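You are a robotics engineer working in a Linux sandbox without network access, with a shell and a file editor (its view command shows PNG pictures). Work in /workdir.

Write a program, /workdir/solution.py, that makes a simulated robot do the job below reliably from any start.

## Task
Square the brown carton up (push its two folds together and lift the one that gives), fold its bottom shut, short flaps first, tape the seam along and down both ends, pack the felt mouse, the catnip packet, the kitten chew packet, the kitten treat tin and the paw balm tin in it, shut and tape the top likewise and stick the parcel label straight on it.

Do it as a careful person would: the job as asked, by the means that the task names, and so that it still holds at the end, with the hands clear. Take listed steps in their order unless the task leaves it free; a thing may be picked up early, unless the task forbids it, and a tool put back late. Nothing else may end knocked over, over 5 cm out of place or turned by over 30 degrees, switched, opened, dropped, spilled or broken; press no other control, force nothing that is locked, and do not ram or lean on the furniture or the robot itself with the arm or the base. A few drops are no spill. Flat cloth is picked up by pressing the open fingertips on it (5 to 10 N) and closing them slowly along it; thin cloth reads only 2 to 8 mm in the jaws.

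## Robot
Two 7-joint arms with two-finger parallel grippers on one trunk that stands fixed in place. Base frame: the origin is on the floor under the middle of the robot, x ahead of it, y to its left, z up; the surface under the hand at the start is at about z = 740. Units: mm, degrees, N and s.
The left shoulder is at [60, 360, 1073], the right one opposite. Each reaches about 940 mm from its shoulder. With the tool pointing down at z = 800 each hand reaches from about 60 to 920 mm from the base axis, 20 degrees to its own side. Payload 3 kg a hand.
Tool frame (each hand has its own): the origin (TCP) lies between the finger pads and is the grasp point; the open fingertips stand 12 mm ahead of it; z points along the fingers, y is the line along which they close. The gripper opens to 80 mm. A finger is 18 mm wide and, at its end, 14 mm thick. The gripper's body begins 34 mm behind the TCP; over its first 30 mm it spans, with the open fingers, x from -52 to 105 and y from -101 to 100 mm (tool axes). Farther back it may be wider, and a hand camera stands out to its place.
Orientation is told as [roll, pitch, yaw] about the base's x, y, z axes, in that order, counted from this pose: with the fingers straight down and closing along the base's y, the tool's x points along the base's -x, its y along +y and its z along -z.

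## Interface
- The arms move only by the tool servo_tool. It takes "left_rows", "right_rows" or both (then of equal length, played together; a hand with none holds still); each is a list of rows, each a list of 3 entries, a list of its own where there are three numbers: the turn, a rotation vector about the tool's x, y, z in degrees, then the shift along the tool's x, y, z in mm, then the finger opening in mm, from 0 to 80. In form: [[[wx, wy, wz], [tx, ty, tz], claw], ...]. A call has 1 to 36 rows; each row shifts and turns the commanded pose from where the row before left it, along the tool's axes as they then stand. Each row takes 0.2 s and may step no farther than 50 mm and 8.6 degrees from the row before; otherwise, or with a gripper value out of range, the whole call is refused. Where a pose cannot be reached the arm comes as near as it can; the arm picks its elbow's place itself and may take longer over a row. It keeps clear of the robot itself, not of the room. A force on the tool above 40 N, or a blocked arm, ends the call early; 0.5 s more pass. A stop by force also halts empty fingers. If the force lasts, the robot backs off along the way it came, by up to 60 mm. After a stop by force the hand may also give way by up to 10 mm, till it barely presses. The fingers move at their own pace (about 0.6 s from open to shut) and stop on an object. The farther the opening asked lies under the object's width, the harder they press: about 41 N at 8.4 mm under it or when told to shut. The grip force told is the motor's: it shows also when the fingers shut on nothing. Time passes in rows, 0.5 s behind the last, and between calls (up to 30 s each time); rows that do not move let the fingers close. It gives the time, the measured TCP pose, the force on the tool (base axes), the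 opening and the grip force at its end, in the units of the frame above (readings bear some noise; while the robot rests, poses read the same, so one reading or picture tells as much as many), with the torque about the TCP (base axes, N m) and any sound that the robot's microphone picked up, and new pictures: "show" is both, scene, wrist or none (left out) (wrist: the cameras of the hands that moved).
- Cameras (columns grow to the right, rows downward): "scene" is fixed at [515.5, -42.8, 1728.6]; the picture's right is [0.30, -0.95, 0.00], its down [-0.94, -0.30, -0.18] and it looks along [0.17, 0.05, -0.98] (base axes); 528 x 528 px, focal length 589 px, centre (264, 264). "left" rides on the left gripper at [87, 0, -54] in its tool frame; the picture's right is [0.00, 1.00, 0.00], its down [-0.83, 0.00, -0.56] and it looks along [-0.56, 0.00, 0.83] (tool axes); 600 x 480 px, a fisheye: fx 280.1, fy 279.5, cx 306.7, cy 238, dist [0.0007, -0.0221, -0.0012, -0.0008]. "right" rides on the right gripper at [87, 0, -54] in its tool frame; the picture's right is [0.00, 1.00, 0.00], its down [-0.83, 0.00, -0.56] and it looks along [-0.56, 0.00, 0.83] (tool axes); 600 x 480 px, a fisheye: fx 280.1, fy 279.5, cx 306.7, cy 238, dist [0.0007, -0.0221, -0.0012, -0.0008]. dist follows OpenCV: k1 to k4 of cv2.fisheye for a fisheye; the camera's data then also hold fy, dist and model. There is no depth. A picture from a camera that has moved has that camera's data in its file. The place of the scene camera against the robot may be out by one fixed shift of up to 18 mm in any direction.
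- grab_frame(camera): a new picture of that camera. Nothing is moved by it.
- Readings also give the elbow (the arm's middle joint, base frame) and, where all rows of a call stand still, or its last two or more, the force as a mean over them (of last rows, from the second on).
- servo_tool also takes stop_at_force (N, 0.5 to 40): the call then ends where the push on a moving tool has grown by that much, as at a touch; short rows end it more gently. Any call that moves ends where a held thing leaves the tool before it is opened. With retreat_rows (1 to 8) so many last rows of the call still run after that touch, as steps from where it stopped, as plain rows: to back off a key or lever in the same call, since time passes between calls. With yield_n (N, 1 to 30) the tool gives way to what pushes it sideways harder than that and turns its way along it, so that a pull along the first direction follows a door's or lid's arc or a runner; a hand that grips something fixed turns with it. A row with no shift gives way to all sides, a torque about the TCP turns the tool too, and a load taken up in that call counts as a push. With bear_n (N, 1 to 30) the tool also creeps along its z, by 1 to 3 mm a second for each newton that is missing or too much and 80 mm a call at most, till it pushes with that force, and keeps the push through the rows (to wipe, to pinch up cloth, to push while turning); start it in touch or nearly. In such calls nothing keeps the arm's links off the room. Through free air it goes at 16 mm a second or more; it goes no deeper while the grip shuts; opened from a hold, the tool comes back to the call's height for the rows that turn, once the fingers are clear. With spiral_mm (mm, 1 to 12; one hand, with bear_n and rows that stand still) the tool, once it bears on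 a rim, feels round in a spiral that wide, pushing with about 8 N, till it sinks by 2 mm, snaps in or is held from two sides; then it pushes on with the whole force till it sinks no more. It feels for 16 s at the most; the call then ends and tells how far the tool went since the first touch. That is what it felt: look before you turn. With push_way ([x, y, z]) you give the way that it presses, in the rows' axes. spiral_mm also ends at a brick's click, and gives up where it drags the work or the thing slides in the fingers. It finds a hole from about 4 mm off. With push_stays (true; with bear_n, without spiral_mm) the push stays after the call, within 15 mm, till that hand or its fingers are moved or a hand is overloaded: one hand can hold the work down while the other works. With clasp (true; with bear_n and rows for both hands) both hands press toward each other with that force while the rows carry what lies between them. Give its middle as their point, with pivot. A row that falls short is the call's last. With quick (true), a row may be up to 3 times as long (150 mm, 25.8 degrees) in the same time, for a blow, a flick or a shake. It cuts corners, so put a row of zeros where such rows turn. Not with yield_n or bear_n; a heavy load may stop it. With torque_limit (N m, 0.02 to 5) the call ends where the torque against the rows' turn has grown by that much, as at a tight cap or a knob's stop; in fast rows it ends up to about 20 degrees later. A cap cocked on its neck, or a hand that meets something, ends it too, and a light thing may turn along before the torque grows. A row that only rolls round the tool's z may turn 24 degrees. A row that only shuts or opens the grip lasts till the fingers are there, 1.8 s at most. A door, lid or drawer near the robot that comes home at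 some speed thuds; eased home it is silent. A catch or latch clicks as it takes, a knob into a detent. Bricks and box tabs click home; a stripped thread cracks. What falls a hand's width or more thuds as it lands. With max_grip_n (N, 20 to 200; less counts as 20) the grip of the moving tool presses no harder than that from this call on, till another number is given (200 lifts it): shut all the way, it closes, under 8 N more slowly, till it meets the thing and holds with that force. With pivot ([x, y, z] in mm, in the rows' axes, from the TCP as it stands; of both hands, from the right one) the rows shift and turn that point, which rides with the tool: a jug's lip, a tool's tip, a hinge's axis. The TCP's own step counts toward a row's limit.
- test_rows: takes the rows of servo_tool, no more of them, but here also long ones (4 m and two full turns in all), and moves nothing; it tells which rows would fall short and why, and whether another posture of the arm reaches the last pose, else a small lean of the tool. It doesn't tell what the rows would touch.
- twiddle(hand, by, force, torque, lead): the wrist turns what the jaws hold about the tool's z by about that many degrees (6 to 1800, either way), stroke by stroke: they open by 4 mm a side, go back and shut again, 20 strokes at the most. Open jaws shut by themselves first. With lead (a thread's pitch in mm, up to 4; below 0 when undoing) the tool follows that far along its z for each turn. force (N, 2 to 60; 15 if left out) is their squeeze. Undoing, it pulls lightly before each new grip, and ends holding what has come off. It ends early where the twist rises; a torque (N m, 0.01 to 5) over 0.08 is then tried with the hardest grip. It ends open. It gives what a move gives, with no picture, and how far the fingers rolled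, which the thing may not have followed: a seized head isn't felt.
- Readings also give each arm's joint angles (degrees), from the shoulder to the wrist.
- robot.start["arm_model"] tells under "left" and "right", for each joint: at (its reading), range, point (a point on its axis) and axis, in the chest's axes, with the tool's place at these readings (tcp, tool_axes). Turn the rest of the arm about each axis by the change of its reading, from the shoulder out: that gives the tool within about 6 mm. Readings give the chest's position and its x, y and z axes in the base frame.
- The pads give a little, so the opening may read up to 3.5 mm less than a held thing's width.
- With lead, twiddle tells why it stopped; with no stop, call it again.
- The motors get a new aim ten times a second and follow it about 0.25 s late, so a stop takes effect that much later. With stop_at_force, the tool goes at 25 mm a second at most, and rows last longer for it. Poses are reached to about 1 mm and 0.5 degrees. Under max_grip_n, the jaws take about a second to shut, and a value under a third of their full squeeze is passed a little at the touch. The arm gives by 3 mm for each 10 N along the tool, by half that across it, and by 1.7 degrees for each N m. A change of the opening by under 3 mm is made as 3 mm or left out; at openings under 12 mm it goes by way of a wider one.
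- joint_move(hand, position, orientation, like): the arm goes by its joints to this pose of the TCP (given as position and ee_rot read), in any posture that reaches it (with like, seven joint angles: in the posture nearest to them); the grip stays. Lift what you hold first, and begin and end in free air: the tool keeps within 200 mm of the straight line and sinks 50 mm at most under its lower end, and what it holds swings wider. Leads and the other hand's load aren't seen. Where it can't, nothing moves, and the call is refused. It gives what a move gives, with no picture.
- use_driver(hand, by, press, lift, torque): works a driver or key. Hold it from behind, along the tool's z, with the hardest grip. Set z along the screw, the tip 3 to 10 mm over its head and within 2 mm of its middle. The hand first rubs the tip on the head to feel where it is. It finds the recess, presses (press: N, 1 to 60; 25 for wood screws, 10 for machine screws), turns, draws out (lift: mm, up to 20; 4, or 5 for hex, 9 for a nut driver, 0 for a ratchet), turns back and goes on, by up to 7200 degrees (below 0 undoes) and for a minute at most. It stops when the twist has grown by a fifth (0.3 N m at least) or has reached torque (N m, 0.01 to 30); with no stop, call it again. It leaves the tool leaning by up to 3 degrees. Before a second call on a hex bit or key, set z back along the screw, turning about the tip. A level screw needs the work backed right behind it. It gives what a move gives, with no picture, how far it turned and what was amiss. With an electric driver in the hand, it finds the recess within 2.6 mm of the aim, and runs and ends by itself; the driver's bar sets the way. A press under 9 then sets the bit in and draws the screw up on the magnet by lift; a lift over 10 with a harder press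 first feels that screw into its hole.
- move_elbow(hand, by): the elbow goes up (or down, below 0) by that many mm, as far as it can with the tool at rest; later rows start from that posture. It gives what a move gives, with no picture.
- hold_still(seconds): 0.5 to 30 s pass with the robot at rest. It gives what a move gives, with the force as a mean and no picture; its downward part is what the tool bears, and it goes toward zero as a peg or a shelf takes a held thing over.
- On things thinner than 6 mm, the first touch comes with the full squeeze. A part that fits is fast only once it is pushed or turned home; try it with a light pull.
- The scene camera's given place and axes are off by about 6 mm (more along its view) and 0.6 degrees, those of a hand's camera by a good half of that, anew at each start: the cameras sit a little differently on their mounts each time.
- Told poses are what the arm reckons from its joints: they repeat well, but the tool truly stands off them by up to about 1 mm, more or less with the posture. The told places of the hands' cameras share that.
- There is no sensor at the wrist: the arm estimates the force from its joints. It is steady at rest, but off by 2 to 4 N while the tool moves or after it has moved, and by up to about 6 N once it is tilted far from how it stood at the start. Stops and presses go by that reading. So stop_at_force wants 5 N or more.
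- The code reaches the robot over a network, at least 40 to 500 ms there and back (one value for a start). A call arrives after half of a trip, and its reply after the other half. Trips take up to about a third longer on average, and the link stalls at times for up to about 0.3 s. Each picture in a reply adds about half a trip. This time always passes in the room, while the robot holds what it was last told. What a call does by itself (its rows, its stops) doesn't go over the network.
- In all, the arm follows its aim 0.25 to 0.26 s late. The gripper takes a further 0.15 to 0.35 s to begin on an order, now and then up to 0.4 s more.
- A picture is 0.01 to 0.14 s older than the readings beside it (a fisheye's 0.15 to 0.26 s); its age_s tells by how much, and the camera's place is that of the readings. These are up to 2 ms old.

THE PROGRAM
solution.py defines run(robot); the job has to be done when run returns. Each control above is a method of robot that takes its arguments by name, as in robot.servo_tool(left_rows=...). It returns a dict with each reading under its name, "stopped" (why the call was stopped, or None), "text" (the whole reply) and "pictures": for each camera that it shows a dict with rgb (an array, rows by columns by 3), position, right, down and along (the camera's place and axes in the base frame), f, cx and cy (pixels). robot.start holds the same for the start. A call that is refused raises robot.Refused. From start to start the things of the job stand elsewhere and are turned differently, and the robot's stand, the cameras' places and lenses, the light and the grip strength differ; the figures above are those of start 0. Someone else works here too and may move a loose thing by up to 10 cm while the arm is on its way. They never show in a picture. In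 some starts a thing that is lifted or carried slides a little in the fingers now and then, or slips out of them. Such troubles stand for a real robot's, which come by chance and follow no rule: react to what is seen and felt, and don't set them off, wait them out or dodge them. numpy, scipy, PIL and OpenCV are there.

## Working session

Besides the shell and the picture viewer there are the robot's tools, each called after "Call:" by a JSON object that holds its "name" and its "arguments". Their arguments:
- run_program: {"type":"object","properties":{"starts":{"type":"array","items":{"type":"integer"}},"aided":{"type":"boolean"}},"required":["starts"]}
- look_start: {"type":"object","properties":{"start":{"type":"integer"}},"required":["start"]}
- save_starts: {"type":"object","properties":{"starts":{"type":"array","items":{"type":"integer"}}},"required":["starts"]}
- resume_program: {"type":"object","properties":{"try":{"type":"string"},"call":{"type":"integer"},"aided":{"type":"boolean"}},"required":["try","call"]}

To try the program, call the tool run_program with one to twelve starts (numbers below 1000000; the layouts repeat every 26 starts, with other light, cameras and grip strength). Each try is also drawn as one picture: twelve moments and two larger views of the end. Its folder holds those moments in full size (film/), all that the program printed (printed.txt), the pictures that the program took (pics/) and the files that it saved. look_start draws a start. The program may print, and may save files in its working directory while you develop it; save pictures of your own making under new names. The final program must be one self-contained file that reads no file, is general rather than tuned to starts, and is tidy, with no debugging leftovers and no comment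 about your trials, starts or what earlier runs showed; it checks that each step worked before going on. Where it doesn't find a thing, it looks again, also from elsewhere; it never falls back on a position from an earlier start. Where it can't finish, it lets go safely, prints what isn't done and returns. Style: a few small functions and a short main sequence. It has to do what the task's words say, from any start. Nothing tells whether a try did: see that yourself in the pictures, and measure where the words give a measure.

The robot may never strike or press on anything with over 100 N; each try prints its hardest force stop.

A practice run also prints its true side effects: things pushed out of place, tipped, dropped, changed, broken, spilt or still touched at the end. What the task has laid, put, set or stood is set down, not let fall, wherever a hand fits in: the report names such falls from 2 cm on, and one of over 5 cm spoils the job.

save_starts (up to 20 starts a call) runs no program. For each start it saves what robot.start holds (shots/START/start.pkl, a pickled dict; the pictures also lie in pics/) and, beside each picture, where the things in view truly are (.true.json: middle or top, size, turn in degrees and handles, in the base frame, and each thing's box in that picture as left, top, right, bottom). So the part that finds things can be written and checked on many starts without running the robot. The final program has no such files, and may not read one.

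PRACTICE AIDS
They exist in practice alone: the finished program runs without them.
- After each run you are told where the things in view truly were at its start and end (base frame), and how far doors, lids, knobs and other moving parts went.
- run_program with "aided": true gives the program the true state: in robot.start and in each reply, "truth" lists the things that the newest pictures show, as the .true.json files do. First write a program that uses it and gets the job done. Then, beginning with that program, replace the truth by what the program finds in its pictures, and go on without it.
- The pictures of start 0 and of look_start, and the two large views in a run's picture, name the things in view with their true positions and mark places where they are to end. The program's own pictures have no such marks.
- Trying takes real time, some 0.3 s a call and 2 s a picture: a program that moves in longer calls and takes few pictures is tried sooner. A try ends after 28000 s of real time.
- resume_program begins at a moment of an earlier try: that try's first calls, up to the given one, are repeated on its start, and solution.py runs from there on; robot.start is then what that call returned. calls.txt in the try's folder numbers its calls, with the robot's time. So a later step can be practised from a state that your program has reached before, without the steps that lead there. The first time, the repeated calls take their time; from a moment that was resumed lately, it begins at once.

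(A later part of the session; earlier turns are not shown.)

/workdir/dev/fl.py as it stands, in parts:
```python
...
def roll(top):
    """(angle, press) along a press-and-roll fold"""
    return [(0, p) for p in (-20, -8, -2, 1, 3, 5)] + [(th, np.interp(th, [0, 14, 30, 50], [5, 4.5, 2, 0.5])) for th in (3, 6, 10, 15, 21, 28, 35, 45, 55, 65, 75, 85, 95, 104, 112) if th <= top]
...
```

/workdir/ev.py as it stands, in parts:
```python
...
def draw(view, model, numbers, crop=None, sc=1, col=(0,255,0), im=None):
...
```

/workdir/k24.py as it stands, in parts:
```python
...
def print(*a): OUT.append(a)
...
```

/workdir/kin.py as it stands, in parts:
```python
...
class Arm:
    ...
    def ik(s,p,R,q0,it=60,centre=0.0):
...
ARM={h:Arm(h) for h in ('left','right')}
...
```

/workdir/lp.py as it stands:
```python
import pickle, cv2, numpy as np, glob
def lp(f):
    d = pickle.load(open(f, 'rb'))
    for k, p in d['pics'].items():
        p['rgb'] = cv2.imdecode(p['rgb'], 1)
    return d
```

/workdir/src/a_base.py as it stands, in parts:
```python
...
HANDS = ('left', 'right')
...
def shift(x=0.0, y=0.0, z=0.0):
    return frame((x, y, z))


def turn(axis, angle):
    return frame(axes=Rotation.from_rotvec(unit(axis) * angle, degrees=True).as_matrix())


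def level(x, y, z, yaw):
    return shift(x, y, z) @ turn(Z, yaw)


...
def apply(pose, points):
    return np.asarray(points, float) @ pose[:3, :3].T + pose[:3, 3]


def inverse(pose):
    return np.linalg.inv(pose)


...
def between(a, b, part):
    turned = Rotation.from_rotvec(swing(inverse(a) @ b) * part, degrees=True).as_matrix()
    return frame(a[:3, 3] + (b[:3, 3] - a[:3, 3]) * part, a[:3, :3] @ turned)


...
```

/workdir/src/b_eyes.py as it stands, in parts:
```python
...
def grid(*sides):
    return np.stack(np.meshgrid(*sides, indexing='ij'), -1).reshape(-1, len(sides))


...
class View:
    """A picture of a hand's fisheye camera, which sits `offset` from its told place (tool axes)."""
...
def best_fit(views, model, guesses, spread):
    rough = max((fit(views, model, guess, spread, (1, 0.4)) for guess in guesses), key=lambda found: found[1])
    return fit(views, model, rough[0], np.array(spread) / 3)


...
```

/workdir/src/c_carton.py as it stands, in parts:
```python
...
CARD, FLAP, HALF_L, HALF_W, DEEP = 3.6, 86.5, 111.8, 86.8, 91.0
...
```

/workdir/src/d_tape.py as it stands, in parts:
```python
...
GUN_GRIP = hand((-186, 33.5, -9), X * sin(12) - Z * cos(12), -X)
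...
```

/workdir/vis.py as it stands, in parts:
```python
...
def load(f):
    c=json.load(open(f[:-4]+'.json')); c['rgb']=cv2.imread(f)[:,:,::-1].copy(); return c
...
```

Call:
{"name": "run_program", "arguments": {"starts": [50,29,42,51], "aided": true}}

```text
start 50: the program ran to its end; ended at 801 s after 404 calls; force stops 0; side effects: none; picture: runs/083_start50/film.png
truly, at the start (base frame, mm): brown carton middle [675.0, -8.0, 742.0], turned -88.0 degrees; felt mouse middle [661.0, 173.0, 762.0], turned 0.0 degrees; brown carton inside top [635.0, -10.0, 828.0], turned -88.0 degrees; catnip packet middle [836.0, 313.0, 766.0], turned -88.0 degrees; kitten chew packet middle [752.0, 315.0, 767.0], turned -93.0 degrees; kitten treat tin middle [836.0, 193.0, 771.0], turned -90.0 degrees; paw balm tin middle [756.0, 215.0, 764.0], turned -90.0 degrees; parcel label middle [583.0, 297.0, 825.0], turned -90.0 degrees; brown carton back bottom flap middle [592.0, -182.0, 752.0], turned to 0.0 degrees (shut 90.0, open 0.0); brown carton right bottom flap middle [597.0, -207.0, 745.0], turned to -0.0 degrees (shut 90.0, open 0.0); brown carton back wall middle [681.0, -178.0, 752.0], turned to 178.0 degrees (shut 90.0, open 0.0); brown carton right wall middle [682.0, -204.0, 745.0], turned to 2.0 degrees (shut 90.0, open 0.0); label feeder middle [609.0, 297.0, 787.0], turned -90.0 degrees; brown carton front bottom flap middle [586.0, -12.0, 742.0], turned to 0.0 degrees (shut 90.0, open 0.0); brown carton left bottom flap middle [589.0, 13.0, 749.0], turned to 0.0 degrees (shut 90.0, open 0.0); brown carton back top flap middle [770.0, -175.0, 752.0], turned to 0.0 degrees (shut 90.0, open 0.0)
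truly, at the end (base frame, mm): brown carton middle [529.0, -194.0, 871.0], turned -30.0 degrees; felt mouse middle [661.0, 173.0, 762.0], turned 0.0 degrees; brown carton inside top [572.0, -119.0, 911.0], turned -30.0 degrees; catnip packet middle [836.0, 313.0, 766.0], turned -88.0 degrees; kitten chew packet middle [752.0, 315.0, 767.0], turned -93.0 degrees; kitten treat tin middle [836.0, 193.0, 771.0], turned -90.0 degrees; paw balm tin middle [756.0, 215.0, 764.0], turned -90.0 degrees; parcel label middle [583.0, 297.0, 825.0], turned -90.0 degrees; brown carton front bottom flap middle [550.0, -157.0, 917.0], turned to 90.2 degrees (shut 90.0, open 0.0); brown carton right bottom flap middle [635.0, -153.0, 913.0], turned to 90.0 degrees (shut 90.0, open 0.0); brown carton right wall middle [672.0, -175.0, 871.0], turned to 87.7 degrees (shut 90.0, open 0.0); label feeder middle [609.0, 297.0, 787.0], turned -90.0 degrees; brown carton back bottom flap middle [599.0, -84.0, 917.0], turned to 90.3 degrees (shut 90.0, open 0.0); blue tape gun middle [696.0, -455.0, 779.0], turned -1.0 degrees; brown carton left bottom flap middle [514.0, -88.0, 913.0], turned to 90.0 degrees (shut 90.0, open 0.0); brown carton front top flap middle [529.0, -194.0, 783.0], turned to 0.9 degrees (shut 90.0, open 0.0)
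truly, parts that move: brown carton back bottom flap turns from 90 (shut) to 0 (open) degrees: 0 at the start, -35.4 to 90.3 on the way, 90.3 at the end; brown carton right bottom flap turns from 90 (shut) to 0 (open) degrees: -0 at the start, -0 to 90.9 on the way, 90 at the end; brown carton back wall turns from 90 (shut) to 0 (open) degrees: 178 at the start, 55.6 to 178 on the way, 92.3 at the end; brown carton right wall turns from 90 (shut) to 0 (open) degrees: 2 at the start, 2 to 124.4 on the way, 87.7 at the end; brown carton front bottom flap turns from 90 (shut) to 0 (open) degrees: 0 at the start, -1.5 to 90.3 on the way, 90.2 at the end; brown carton left bottom flap turns from 90 (shut) to 0 (open) degrees: 0 at the start, 0 to 90.9 on the way, 90 at the end; brown carton back top flap turns from 90 (shut) to 0 (open) degrees: 0 at the start, -0.6 to 3.2 on the way, 1.5 at the end; brown carton left wall turns from 90 (shut) to 0 (open) degrees: 2 at the start, 2 to 124.4 on the way, 87.7 at the end
FAILED #114 t=250 a pose was out of reach | move:148 < to:899 < tape_seam:931 < shut_and_tape:968
FAILED #182 t=380 a pose was out of reach | move:148 < to:899 < tape_seam:931 < shut_and_tape:968
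FAILED #250 t=510 a pose was out of reach | move:148 < to:899 < tape_seam:931 < shut_and_tape:968
FAILED #321 t=643 a pose was out of reach | move:148 < to:899 < tape_seam:931 < shut_and_tape:968
FAILED #389 t=776 a pose was out of reach | move:148 < to:899 < tape_seam:931 < shut_and_tape:968
Not done: shut and tape its bottom, lay it over, stand it upright, pack the felt mouse, pack the catnip packet, pack the kitten chew packet, pack the kitten treat tin, pack the paw balm tin, shut and tape its top, stick the label on.

start 29: the program ran to its end; ended at 716 s after 346 calls; force stops 0; side effects: none; picture: runs/083_start29/film.png
truly, at the start (base frame, mm): brown carton middle [673.0, -16.0, 742.0], turned -83.0 degrees; felt mouse middle [661.0, 173.0, 762.0], turned 0.0 degrees; brown carton inside top [634.0, -21.0, 828.0], turned -83.0 degrees; catnip packet middle [836.0, 313.0, 766.0], turned -88.0 degrees; kitten chew packet middle [752.0, 315.0, 767.0], turned -93.0 degrees; kitten treat tin middle [836.0, 193.0, 771.0], turned -90.0 degrees; paw balm tin middle [756.0, 215.0, 764.0], turned -90.0 degrees; parcel label middle [583.0, 297.0, 825.0], turned -90.0 degrees; label feeder middle [609.0, 297.0, 787.0], turned -90.0 degrees; brown carton back bottom flap middle [606.0, -196.0, 752.0], turned to 0.0 degrees (shut 90.0, open 0.0); brown carton right bottom flap middle [613.0, -220.0, 745.0], turned to -0.0 degrees (shut 90.0, open 0.0); brown carton back wall middle [694.0, -185.0, 752.0], turned to 178.0 degrees (shut 90.0, open 0.0); brown carton front bottom flap middle [585.0, -27.0, 742.0], turned to 0.0 degrees (shut 90.0, open 0.0); blue tape gun middle [669.0, -387.0, 779.0], turned 9.0 degrees; brown carton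 left bottom flap middle [585.0, -2.0, 749.0], turned to 0.0 degrees (shut 90.0, open 0.0); goods board middle [700.0, 255.0, 745.0], turned -90.0 degrees
truly, at the end (base frame, mm): brown carton middle [532.0, -195.0, 871.0], turned -29.0 degrees; felt mouse middle [661.0, 173.0, 762.0], turned 0.0 degrees; brown carton inside top [574.0, -119.0, 911.0], turned -29.0 degrees; catnip packet middle [836.0, 313.0, 766.0], turned -88.0 degrees; kitten chew packet middle [752.0, 315.0, 767.0], turned -93.0 degrees; kitten treat tin middle [836.0, 193.0, 771.0], turned -90.0 degrees; paw balm tin middle [756.0, 215.0, 764.0], turned -90.0 degrees; parcel label middle [583.0, 297.0, 825.0], turned -90.0 degrees; brown carton front bottom flap middle [553.0, -157.0, 917.0], turned to 90.2 degrees (shut 90.0, open 0.0); brown carton right bottom flap middle [638.0, -153.0, 913.0], turned to 90.0 degrees (shut 90.0, open 0.0); brown carton right wall middle [675.0, -175.0, 871.0], turned to 87.7 degrees (shut 90.0, open 0.0); label feeder middle [609.0, 297.0, 787.0], turned -90.0 degrees; blue tape gun middle [652.0, -413.0, 779.0], turned 4.0 degrees; brown carton back bottom flap middle [601.0, -84.0, 917.0], turned to 90.2 degrees (shut 90.0, open 0.0); brown carton left bottom flap middle [516.0, -88.0, 913.0], turned to 90.0 degrees (shut 90.0, open 0.0); tape gun board middle [673.0, -385.0, 745.0], turned -83.0 degrees
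truly, parts that move: brown carton back bottom flap turns from 90 (shut) to 0 (open) degrees: 0 at the start, -34.7 to 90.3 on the way, 90.2 at the end; brown carton right bottom flap turns from 90 (shut) to 0 (open) degrees: -0 at the start, -0 to 91.2 on the way, 90 at the end; brown carton back wall turns from 90 (shut) to 0 (open) degrees: 178 at the start, 55.7 to 178 on the way, 92.3 at the end; brown carton front bottom flap turns from 90 (shut) to 0 (open) degrees: 0 at the start, -1.5 to 90.3 on the way, 90.2 at the end; brown carton left bottom flap turns from 90 (shut) to 0 (open) degrees: 0 at the start, 0 to 91.4 on the way, 90 at the end; brown carton back top flap turns from 90 (shut) to 0 (open) degrees: 0 at the start, 0 to 4.1 on the way, 0.9 at the end; brown carton right wall turns from 90 (shut) to 0 (open) degrees: 2 at the start, 2 to 124.3 on the way, 87.7 at the end; brown carton right top flap turns from 90 (shut) to 0 (open) degrees: -0 at the start, -0 to -0 on the way, 0 at the end
FAILED #122 t=281 a pose was out of reach | move:148 < to:899 < tape_seam:931 < shut_and_tape:968
FAILED #194 t=420 a pose was out of reach | move:148 < to:899 < tape_seam:931 < shut_and_tape:968
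FAILED #262 t=557 a pose was out of reach | move:148 < to:899 < tape_seam:931 < shut_and_tape:968
FAILED #296 t=627 the long flaps are not held shut | shut_long_flaps:803 < shut_flaps:823 < shut_and_tape:965
FAILED #337 t=704 stopped in row 3 (right hand): the held thing left the tool; the commanded pose is now the | move:148 < nudge:166 < take_gun:870 < shut_and_tape:967
Not done: shut and tape its bottom, lay it over, stand it upright, pack the felt mouse, pack the catnip packet, pack the kitten chew packet, pack the kitten treat tin, pack the paw balm tin, shut and tape its top, stick the label on.

start 42: the program ran to its end; ended at 982 s after 427 calls; force stops 0; side effects: none; picture: runs/083_start42/film.png
truly, at the start (base frame, mm): brown carton middle [721.0, -45.0, 742.0], turned -85.0 degrees; felt mouse middle [711.0, 123.0, 762.0], turned 0.0 degrees; brown carton inside top [681.0, -49.0, 828.0], turned -85.0 degrees; catnip packet middle [886.0, 263.0, 766.0], turned -88.0 degrees; kitten chew packet middle [802.0, 265.0, 767.0], turned -93.0 degrees; kitten treat tin middle [886.0, 143.0, 771.0], turned -90.0 degrees; paw balm tin middle [806.0, 165.0, 764.0], turned -90.0 degrees; parcel label middle [633.0, 247.0, 825.0], turned -90.0 degrees; label feeder middle [659.0, 247.0, 787.0], turned -90.0 degrees; brown carton back bottom flap middle [648.0, -222.0, 752.0], turned to 0.0 degrees (shut 90.0, open 0.0); brown carton right bottom flap middle [654.0, -247.0, 745.0], turned to -0.0 degrees (shut 90.0, open 0.0); brown carton front bottom flap middle [632.0, -53.0, 742.0], turned to 0.0 degrees (shut 90.0, open 0.0); brown carton left bottom flap middle [634.0, -28.0, 749.0], turned to 0.0 degrees (shut 90.0, open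 0.0); brown carton back wall middle [736.0, -214.0, 752.0], turned to 178.0 degrees (shut 90.0, open 0.0); brown carton right wall middle [739.0, -239.0, 745.0], turned to 2.0 degrees (shut 90.0, open 0.0); brown carton left wall middle [718.0, -20.0, 749.0], turned to 2.0 degrees (shut 90.0, open 0.0)
truly, at the end (base frame, mm): brown carton middle [543.0, -185.0, 871.0], turned -26.0 degrees; felt mouse middle [711.0, 123.0, 762.0], turned 0.0 degrees; brown carton inside top [581.0, -107.0, 911.0], turned -26.0 degrees; catnip packet middle [886.0, 263.0, 766.0], turned -88.0 degrees; kitten chew packet middle [802.0, 265.0, 767.0], turned -93.0 degrees; kitten treat tin middle [886.0, 143.0, 771.0], turned -90.0 degrees; paw balm tin middle [806.0, 165.0, 764.0], turned -90.0 degrees; parcel label middle [633.0, 247.0, 825.0], turned -90.0 degrees; brown carton front bottom flap middle [562.0, -146.0, 917.0], turned to 90.2 degrees (shut 90.0, open 0.0); brown carton right bottom flap middle [646.0, -137.0, 913.0], turned to 90.0 degrees (shut 90.0, open 0.0); brown carton right wall middle [684.0, -157.0, 871.0], turned to 87.8 degrees (shut 90.0, open 0.0); label feeder middle [659.0, 247.0, 787.0], turned -90.0 degrees; blue tape gun middle [720.0, -433.0, 779.0], turned -6.0 degrees; brown carton back bottom flap middle [606.0, -71.0, 917.0], turned to 90.3 degrees (shut 90.0, open 0.0); brown carton left bottom flap middle [521.0, -80.0, 913.0], turned to 90.0 degrees (shut 90.0, open 0.0); tea towel middle [500.0, 652.0, 882.0], its own corners [[333.0, 765.0, 880.0], [335.0, 761.0, 882.0], [342.0, 762.0, 883.0], [346.0, 762.0, 886.0]], 27% lying open
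truly, parts that move: brown carton back bottom flap turns from 90 (shut) to 0 (open) degrees: 0 at the start, -36 to 90.3 on the way, 90.3 at the end; brown carton right bottom flap turns from 90 (shut) to 0 (open) degrees: -0 at the start, -0 to 91.7 on the way, 90 at the end; brown carton front bottom flap turns from 90 (shut) to 0 (open) degrees: 0 at the start, -1.5 to 90.3 on the way, 90.2 at the end; brown carton left bottom flap turns from 90 (shut) to 0 (open) degrees: 0 at the start, 0 to 91.4 on the way, 90 at the end; brown carton back wall turns from 90 (shut) to 0 (open) degrees: 178 at the start, 55.7 to 178 on the way, 92.2 at the end; brown carton right wall turns from 90 (shut) to 0 (open) degrees: 2 at the start, 2 to 124.3 on the way, 87.8 at the end; brown carton left wall turns from 90 (shut) to 0 (open) degrees: 2 at the start, 2 to 124.3 on the way, 87.8 at the end; brown carton back top flap turns from 90 (shut) to 0 (open) degrees: 0 at the start, 0 to 6.5 on the way, 1.3 at the end
FAILED #132 t=329 a pose was out of reach | move:148 < to:899 < tape_seam:931 < shut_and_tape:968
FAILED #203 t=484 a pose was out of reach | move:148 < to:899 < tape_seam:931 < shut_and_tape:968
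FAILED #274 t=641 a pose was out of reach | move:148 < to:899 < tape_seam:931 < shut_and_tape:968
FAILED #345 t=797 a pose was out of reach | move:148 < to:899 < tape_seam:931 < shut_and_tape:968
FAILED #412 t=950 a pose was out of reach | move:148 < to:899 < tape_seam:931 < shut_and_tape:968
Not done: shut and tape its bottom, lay it over, stand it upright, pack the felt mouse, pack the catnip packet, pack the kitten chew packet, pack the kitten treat tin, pack the paw balm tin, shut and tape its top, stick the label on.

start 51: the program ran to its end; ended at 400 s after 206 calls; force stops 0; side effects: gift gun is still touched; picture: runs/083_start51/film.png
truly, at the start (base frame, mm): brown carton middle [636.0, -2.0, 742.0], turned -100.0 degrees; felt mouse middle [661.0, 173.0, 762.0], turned 0.0 degrees; brown carton inside top [597.0, 5.0, 828.0], turned -100.0 degrees; catnip packet middle [836.0, 313.0, 766.0], turned -88.0 degrees; kitten chew packet middle [752.0, 315.0, 767.0], turned -93.0 degrees; kitten treat tin middle [836.0, 193.0, 771.0], turned -90.0 degrees; paw balm tin middle [756.0, 215.0, 764.0], turned -90.0 degrees; parcel label middle [583.0, 297.0, 825.0], turned -90.0 degrees; label feeder middle [609.0, 297.0, 787.0], turned -90.0 degrees; brown carton back wall middle [605.0, -169.0, 752.0], turned to 178.0 degrees (shut 90.0, open 0.0); brown carton back top flap middle [693.0, -185.0, 752.0], turned to 0.0 degrees (shut 90.0, open 0.0); brown carton right wall middle [601.0, -194.0, 745.0], turned to 2.0 degrees (shut 90.0, open 0.0); brown carton right top flap middle [684.0, -209.0, 745.0], turned to -0.0 degrees (shut 90.0, open 0.0); brown carton back bottom flap middle [518.0, -153.0, 752.0], turned to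 0.0 degrees (shut 90.0, open 0.0); brown carton right bottom flap middle [517.0, -178.0, 745.0], turned to -0.0 degrees (shut 90.0, open 0.0); brown carton left wall middle [641.0, 23.0, 749.0], turned to 2.0 degrees (shut 90.0, open 0.0)
truly, at the end (base frame, mm): brown carton middle [538.0, -190.0, 871.0], turned -27.0 degrees; felt mouse middle [661.0, 173.0, 762.0], turned 0.0 degrees; brown carton inside top [577.0, -113.0, 911.0], turned -27.0 degrees; catnip packet middle [836.0, 313.0, 766.0], turned -88.0 degrees; kitten chew packet middle [752.0, 315.0, 767.0], turned -93.0 degrees; kitten treat tin middle [836.0, 193.0, 771.0], turned -90.0 degrees; paw balm tin middle [756.0, 215.0, 764.0], turned -90.0 degrees; parcel label middle [583.0, 297.0, 825.0], turned -90.0 degrees; blue tape gun middle [478.0, -253.0, 1090.0], turned -23.0 degrees; brown carton front bottom flap middle [557.0, -152.0, 917.0], turned to 90.3 degrees (shut 90.0, open 0.0); brown carton left wall middle [480.0, -64.0, 871.0], turned to 87.7 degrees (shut 90.0, open 0.0); brown carton right bottom flap middle [642.0, -144.0, 913.0], turned to 90.0 degrees (shut 90.0, open 0.0); brown carton back bottom flap middle [602.0, -77.0, 917.0], turned to 90.2 degrees (shut 90.0, open 0.0); label feeder middle [609.0, 297.0, 787.0], turned -90.0 degrees; brown carton front top flap middle [538.0, -189.0, 783.0], turned to 1.7 degrees (shut 90.0, open 0.0); brown carton right wall middle [679.0, -165.0, 871.0], turned to 87.7 degrees (shut 90.0, open 0.0)
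truly, parts that move: brown carton back wall turns from 90 (shut) to 0 (open) degrees: 178 at the start, 55 to 178 on the way, 92.3 at the end; brown carton back top flap turns from 90 (shut) to 0 (open) degrees: 0 at the start, 0 to 9.9 on the way, 1.6 at the end; brown carton right wall turns from 90 (shut) to 0 (open) degrees: 2 at the start, 2 to 125 on the way, 87.7 at the end; brown carton right top flap turns from 90 (shut) to 0 (open) degrees: -0 at the start, -0 to -0 on the way, 0 at the end; brown carton back bottom flap turns from 90 (shut) to 0 (open) degrees: 0 at the start, -35.1 to 90.3 on the way, 90.2 at the end; brown carton right bottom flap turns from 90 (shut) to 0 (open) degrees: -0 at the start, -0 to 91.3 on the way, 90 at the end; brown carton left wall turns from 90 (shut) to 0 (open) degrees: 2 at the start, 2 to 125 on the way, 87.7 at the end; brown carton left bottom flap turns from 90 (shut) to 0 (open) degrees: 0 at the start, 0 to 91.3 on the way, 90 at the end
FAILED #118 t=251 a pose was out of reach | move:148 < to:899 < tape_seam:931 < shut_and_tape:968
FAILED #189 t=383 a pose was out of reach | move:148 < to:899 < tape_seam:931 < shut_and_tape:968
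Not done: shut and tape its bottom, lay it over, stand it upright, pack the felt mouse, pack the catnip packet, pack the kitten chew packet, pack the kitten treat tin, pack the paw balm tin, shut and tape its top, stick the label on.
```

```bash
cd /workdir; for s in 50 51; do echo == $s; grep -E "roller|tight|NOTE|FAILED|^end|gun away|gun over" runs/083_start$s/log.txt | cut -c1-210 | head -24; done; echo; tail -22 runs/083_start51/log.txt | cut -c1-220
```

```text
== 50
   #59 tight right [-13  21  34  98 -12  65 112] fold_short_flap
  roller [131.6 -38.  -46. ] [-0.4 -0.4  0.5] F [-0.8  1.7 -2.3] [-0.07, -0.07, -0.34] w 22.0  [-12  45  10  83  88  68 100]
  roller [131.6 -38.  -46. ] [-0.5 -0.3  0.5] F [-0.9  1.7 -2.3] [-0.07, -0.06, -0.34] w 22.0  [-12  45  10  83  88  68 100]
  roller [129.1 -37.5 -46. ] [-1.   0.3  0.2] F [-0.4  1.2 -2.4] [-0.01, -0.09, -0.25] w 22.0  [-12  45  10  84  88  68 100]
  roller [126.6 -37.  -46. ] [-0.5 -0.2  0.6] F [-0.7  1.2 -2. ] [-0.16, -0.06, -0.28] w 22.0  [-12  44  10  85  88  68  99]
  roller [124.1 -36.5 -46. ] [ 1.7 -0.3 -1.4] F [ 1.8 -0.6 -1.9] [-0.33, -0.25, -0.14] w 22.0  [-12  44  10  85  88  68  98]
  roller [122.4 -36.  -46. ] [ 3.1 -0.6 -2. ] F [ 4.3 -2.  -1.4] [-0.45, -0.47, -0.26] w 22.0  rip [-12  43  10  86  88  67  98]
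  roller [122.2 -29.  -46. ] [ 3.7 -0.6 -2.7] F [ 3.5 -1.7 -2.6] [-0.36, -0.55, -0.24] w 22.0  [-12  43  10  86  88  67  98]
  roller [122.2 -22.  -46. ] [ 3.1 -0.7 -1.9] F [ 3.9 -1.7 -2.9] [-0.52, -0.71, -0.17] w 22.0  [-12  42  10  86  88  67  99]
  roller [121.9 -15.  -46. ] [ 3.5 -0.6 -2.4] F [ 4.1 -2.  -3. ] [-0.39, -0.52, -0.14] w 22.0  rip [-12  42  10  86  88  67 100]
  roller [121.9  -9.  -46. ] [ 3.6 -0.4 -2. ] F [ 3.9 -1.6 -3.7] [-0.34, -0.55, -0.23] w 22.0  [-12  41  10  86  88  67 100]
  roller [107.6  17.   -5. ] [-0.3  1.4  0.6] F [-0.7  1.5 -2.8] [0.06, 0.1, -0.28] w 22.0  rip [ -9  11  14 114  98  54  60]
  roller [103.6  11.    0. ] [-0.9 -0.2  0.9] F [-0.3  1.9 -0.3] [-0.1, 0.09, -0.16] w 22.0  [ -8   8  15 118 101  53  54]
  roller [103.6   8.4   0. ] [-0.9 -0.2  3.5] F [-0.2  1.8  4.9] [-0.07, 0.23, -0.33] w 22.0  [ -8   8  15 118 101  53  54]
  roller [103.6   7.7   0. ] [-0.9 -0.2  4.1] F [-0.1  1.6  6.9] [-0.06, 0.3, -0.32] w 22.0  [ -8   8  15 118 101  53  54]
  roller [70.   7.7  0. ] [0.6 0.3 4. ] F [0.3 0.  6.3] [0.08, 0.35, -0.15] w 22.0  rip [ -8   4  16 124 104  52  52]
  roller [32.   7.6  0. ] [0.4 0.7 4.2] F [0.8 1.3 6.5] [0.01, 0.3, -0.09] w 22.0  rip, rip [ -6   0  17 129 108  51  50]
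  roller [-10.    7.6   0. ] [-0.2  0.5  4.2] F [-0.5  1.8  5.3] [0.07, 0.4, -0.37] w 22.0  rip [ -4  -6  18 135 112  50  49]
  roller [-60.    7.3   0. ] [0.5 1.  4.5] F [0.2 0.1 5.1] [0.16, 0.2, -0.11] w 22.0  rip, rip [ -2 -12  20 140 117  48  48]
  roller [-107.6    7.2    0. ] [-0.5  0.5  4.2] F [-0.4  0.9  4.6] [0.07, 0.22, -0.21] w 22.0  rip [  2 -17  23 146 122  46  48]
   #113 tight right [ -8 -47  63 158 164  41   7] tape_seam
   #114 NOTE right hand out of reach, approached as far as the arm can: row 5 (row 5: joint 2, 5 at its end (1 is at the shoulder); short by 6.0 mm and 2.0 degrees)
FAILED #114 t=250 a pose was out of reach | move:148 < to:899 < tape_seam:931 < shut_and_tape:968
end #114 t=250 l[ 713.9   62.7 1025.4] F[ 0.  -0.1 -0.5] w50 q[ 17  34  10  77  -6  70 -92] r[ 359.5   12.7 1077.3] F[-1.8  1.1 -2.3] w22 q[-17 -99  89 162 164  52  57]
== 51
   #59 tight right [-14  23  36  97 -15  66 112] fold_short_flap
  roller [131.6 -38.  -46. ] [-0.2 -0.3  0.2] F [ 1.9 -1.6 -4.9] [-0.11, -0.19, 0.3] w 22.1  [-14  50  17  76  81  66 103]
  roller [131.6 -38.  -46. ] [-0.2 -0.4  0.3] F [ 1.8 -1.5 -4.8] [-0.1, -0.19, 0.28] w 22.1  [-14  50  17  76  81  66 103]
  roller [129.1 -37.5 -46. ] [-0.3 -0.1  0.4] F [ 2.4 -1.  -4.4] [-0.06, -0.16, 0.35] w 22.1  [-14  50  17  77  81  66 103]
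  roller [126.6 -37.  -46. ] [-0.7  0.2  1.3] F [ 2.5 -1.8 -4.5] [-0.19, -0.13, 0.26] w 22.1  [-15  49  17  78  81  66 102]
  roller [124.1 -36.5 -46. ] [ 0.3 -1.1  0.5] F [ 4.9 -3.1 -4.6] [-0.19, -0.35, 0.18] w 22.1  [-15  48  17  79  81  66 102]
  roller [121.6 -36.  -46. ] [ 2.2 -1.3  0.3] F [ 7.7 -4.2 -4.6] [-0.22, -0.57, 0.18] w 22.1  rip [-15  48  17  79  82  65 102]
  roller [120.2 -35.5 -46. ] [ 3.6 -1.2 -0.3] F [ 8.4 -4.1 -4.2] [-0.27, -0.62, 0.0] w 22.1  [-15  48  17  80  82  65 101]
  roller [120.2 -28.5 -46. ] [ 3.  -1.2 -1.7] F [ 6.9 -4.2 -5.2] [-0.28, -0.67, 0.15] w 22.1  rip [-15  47  17  80  81  65 102]
  roller [119.6 -21.5 -46. ] [ 3.2 -1.6 -1.8] F [ 6.7 -4.4 -5.4] [-0.33, -0.57, 0.19] w 22.1  [-15  46  17  80  81  65 102]
  roller [119.2 -14.5 -46. ] [ 3.1 -1.3 -1.1] F [ 6.3 -4.8 -5.5] [-0.3, -0.56, 0.3] w 22.1  [-15  46  17  80  81  65 103]
  roller [118.8  -9.  -46. ] [ 3.  -1.8 -2. ] F [ 7.1 -4.7 -6.7] [-0.34, -0.6, 0.38] w 22.1  rip [-15  45  17  81  81  65 103]
  roller [107.6  17.   -5. ] [ 1.4 -0.6  0.4] F [ 1.  -1.4 -4.9] [-0.08, -0.07, 0.04] w 22.1  rip [-15  15  22 110  94  54  61]
  roller [103.6  11.    0. ] [ 0.7 -1.8  1.2] F [ 3.6 -2.3 -5.3] [0.27, 0.04, 0.45] w 22.1  [-15  12  23 114  96  53  55]
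  roller [103.6   7.8   0. ] [ 0.5 -2.   4.4] F [ 3.5 -2.1  0.1] [0.18, 0.12, 0.37] w 22.1  [-15  12  23 114  96  53  55]
  roller [103.6   7.    0. ] [ 0.5 -2.2  4.9] F [ 3.8 -2.2  2.2] [0.15, 0.2, 0.38] w 22.1  [-15  12  23 114  96  53  55]
  roller [70.   6.7  0. ] [ 0.9 -2.6  5.5] F [ 5.1 -2.9  4.6] [0.01, 0.3, 0.49] w 22.1  rip [-14   8  24 120  99  52  54]
  roller [32.   7.1  0. ] [ 1.  -2.9  5. ] F [ 4.7 -3.   4.2] [0.13, 0.18, 0.39] w 22.1  rip [-13   2  25 126 103  52  52]
  roller [-10.    7.2   0. ] [ 1.4 -2.1  5. ] F [ 5.2 -2.9  4. ] [-0.02, 0.25, 0.45] w 22.1  rip, rip [-12  -3  26 132 108  52  50]
  roller [-60.    7.3   0. ] [ 0.9 -1.4  4.9] F [3.  0.3 2.7] [-0.01, 0.12, 0.14] w 22.1  rip [ -9 -10  27 138 113  52  50]
  roller [-107.6    7.1    0. ] [ 0.7 -1.6  4.9] F [ 4.  -1.5  2.5] [0.1, 0.3, 0.45] w 22.1  rip, rip [ -6 -16  29 144 118  51  49]
   #117 tight right [ -2 -39  54 159 160  42  -1] tape_seam
   #118 NOTE right hand out of reach, approached as far as the arm can: row 5 (row 5: joint 5 at its end (1 is at the shoulder); short by 5.0 mm and 1.0 degrees)
FAILED #118 t=251 a pose was out of reach | move:148 < to:899 < tape_seam:931 < shut_and_tape:968

  roller [32.   9.2  0. ] [ 0.9 -1.5  4.4] F [ 5.3 -1.6  6.7] [0.03, 0.42, 0.33] w 22.1  rip [-17   3  29 125 104  52  52]
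  roller [-10.    9.4   0. ] [ 0.6 -2.   3.9] F [ 4.2 -3.6  5.8] [0.12, 0.31, 0.27] w 22.1  rip, rip [-15  -3  30 132 108  52  50]
  roller [-60.    9.3   0. ] [ 1.3 -1.9  4.1] F [ 3.7 -2.2  5.8] [0.02, 0.3, 0.27] w 22.1  rip [-13 -10  31 138 113  52  50]
  roller [-107.6    9.3    0. ] [-0.6 -1.1  3.9] F [ 2.7 -0.2  4.7] [0.25, 0.41, 0.17] w 22.1  rip [-12 -17  34 144 119  52  50]
   #188 tight right [ -6 -42  58 159 159  44   3] tape_seam
   #189 NOTE right hand out of reach, approached as far as the arm can: row 5 (row 5: joint 5 at its end (1 is at the shoulder); short by 4.0 mm and 1.0 degrees)
FAILED #189 t=383 a pose was out of reach | move:148 < to:899 < tape_seam:931 < shut_and_tape:968
end #189 t=383 l[ 710.4   85.4 1025.9] F[-0.8  1.1  2.3] w50 q[ 11  31  15  82  -9  68 -88] r[ 360.1   10.4 1072.5] F[ 3.9 -1.4 -4.7] w22 q[-14 -64  75 161 164  49  20]
SEE 26 #192 t=383 failed None q0.00 err  
While trying to shut and tape its bottom: a pose was out of reach.
   #194 tight right [ 48 -52   1 174 164  24 -36] draw_back
   #194 NOTE right hand out of reach, approached as far as the arm can: row 9 (row 9: joint 4, 5 at its end (1 is at the shoulder); short by 16.0 mm and 0.0 degrees)
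   #194 NOTE heard: snap
gun away #197 t=392 r[ 301.4  -84.9 1084.7] F[ 4.4 -0.9 -6.4] w22 q[ 48 -52   1 174 164  24 -36]
   #198 tight right [  86  -52  -68  136  164  -33 -120] put_gun_back
   #198 NOTE right hand out of reach, approached as far as the arm can: row 7 (row 7: joint 5, 6 at its end (1 is at the shoulder); short by 10.0 mm and 2.0 degrees)
   #199 tight right [  86  -52  -68  136  164  -33 -120] put_gun_back
   #199 NOTE right hand out of reach, approached as far as the arm can: row 1 (row 1: joint 5, 6 at its end (1 is at the shoulder); short by 15.0 mm and 0.0 degrees)
gun away #200 t=397 r[ 431.3 -239.5 1078.4] F[ 3.5 -0.6 -5.7] w22 q[  85  -52  -67  136  164  -33 -119]
   #201 NOTE right hand out of reach, approached as far as the arm can: row 1 (row 1: joint 5, 6 at its end (1 is at the shoulder); short by 33.0 mm and 7.0 degrees)
   #202 NOTE right hand out of reach, approached as far as the arm can: row 1 (row 1: joint 5, 6 at its end (1 is at the shoulder); short by 11.0 mm and 1.0 degrees)
Not done: shut and tape its bottom, lay it over, stand it upright, pack the felt mouse, pack the catnip packet, pack the kitten chew packet, pack the kitten treat tin, pack the paw balm tin, shut and tape its top, stick 
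```

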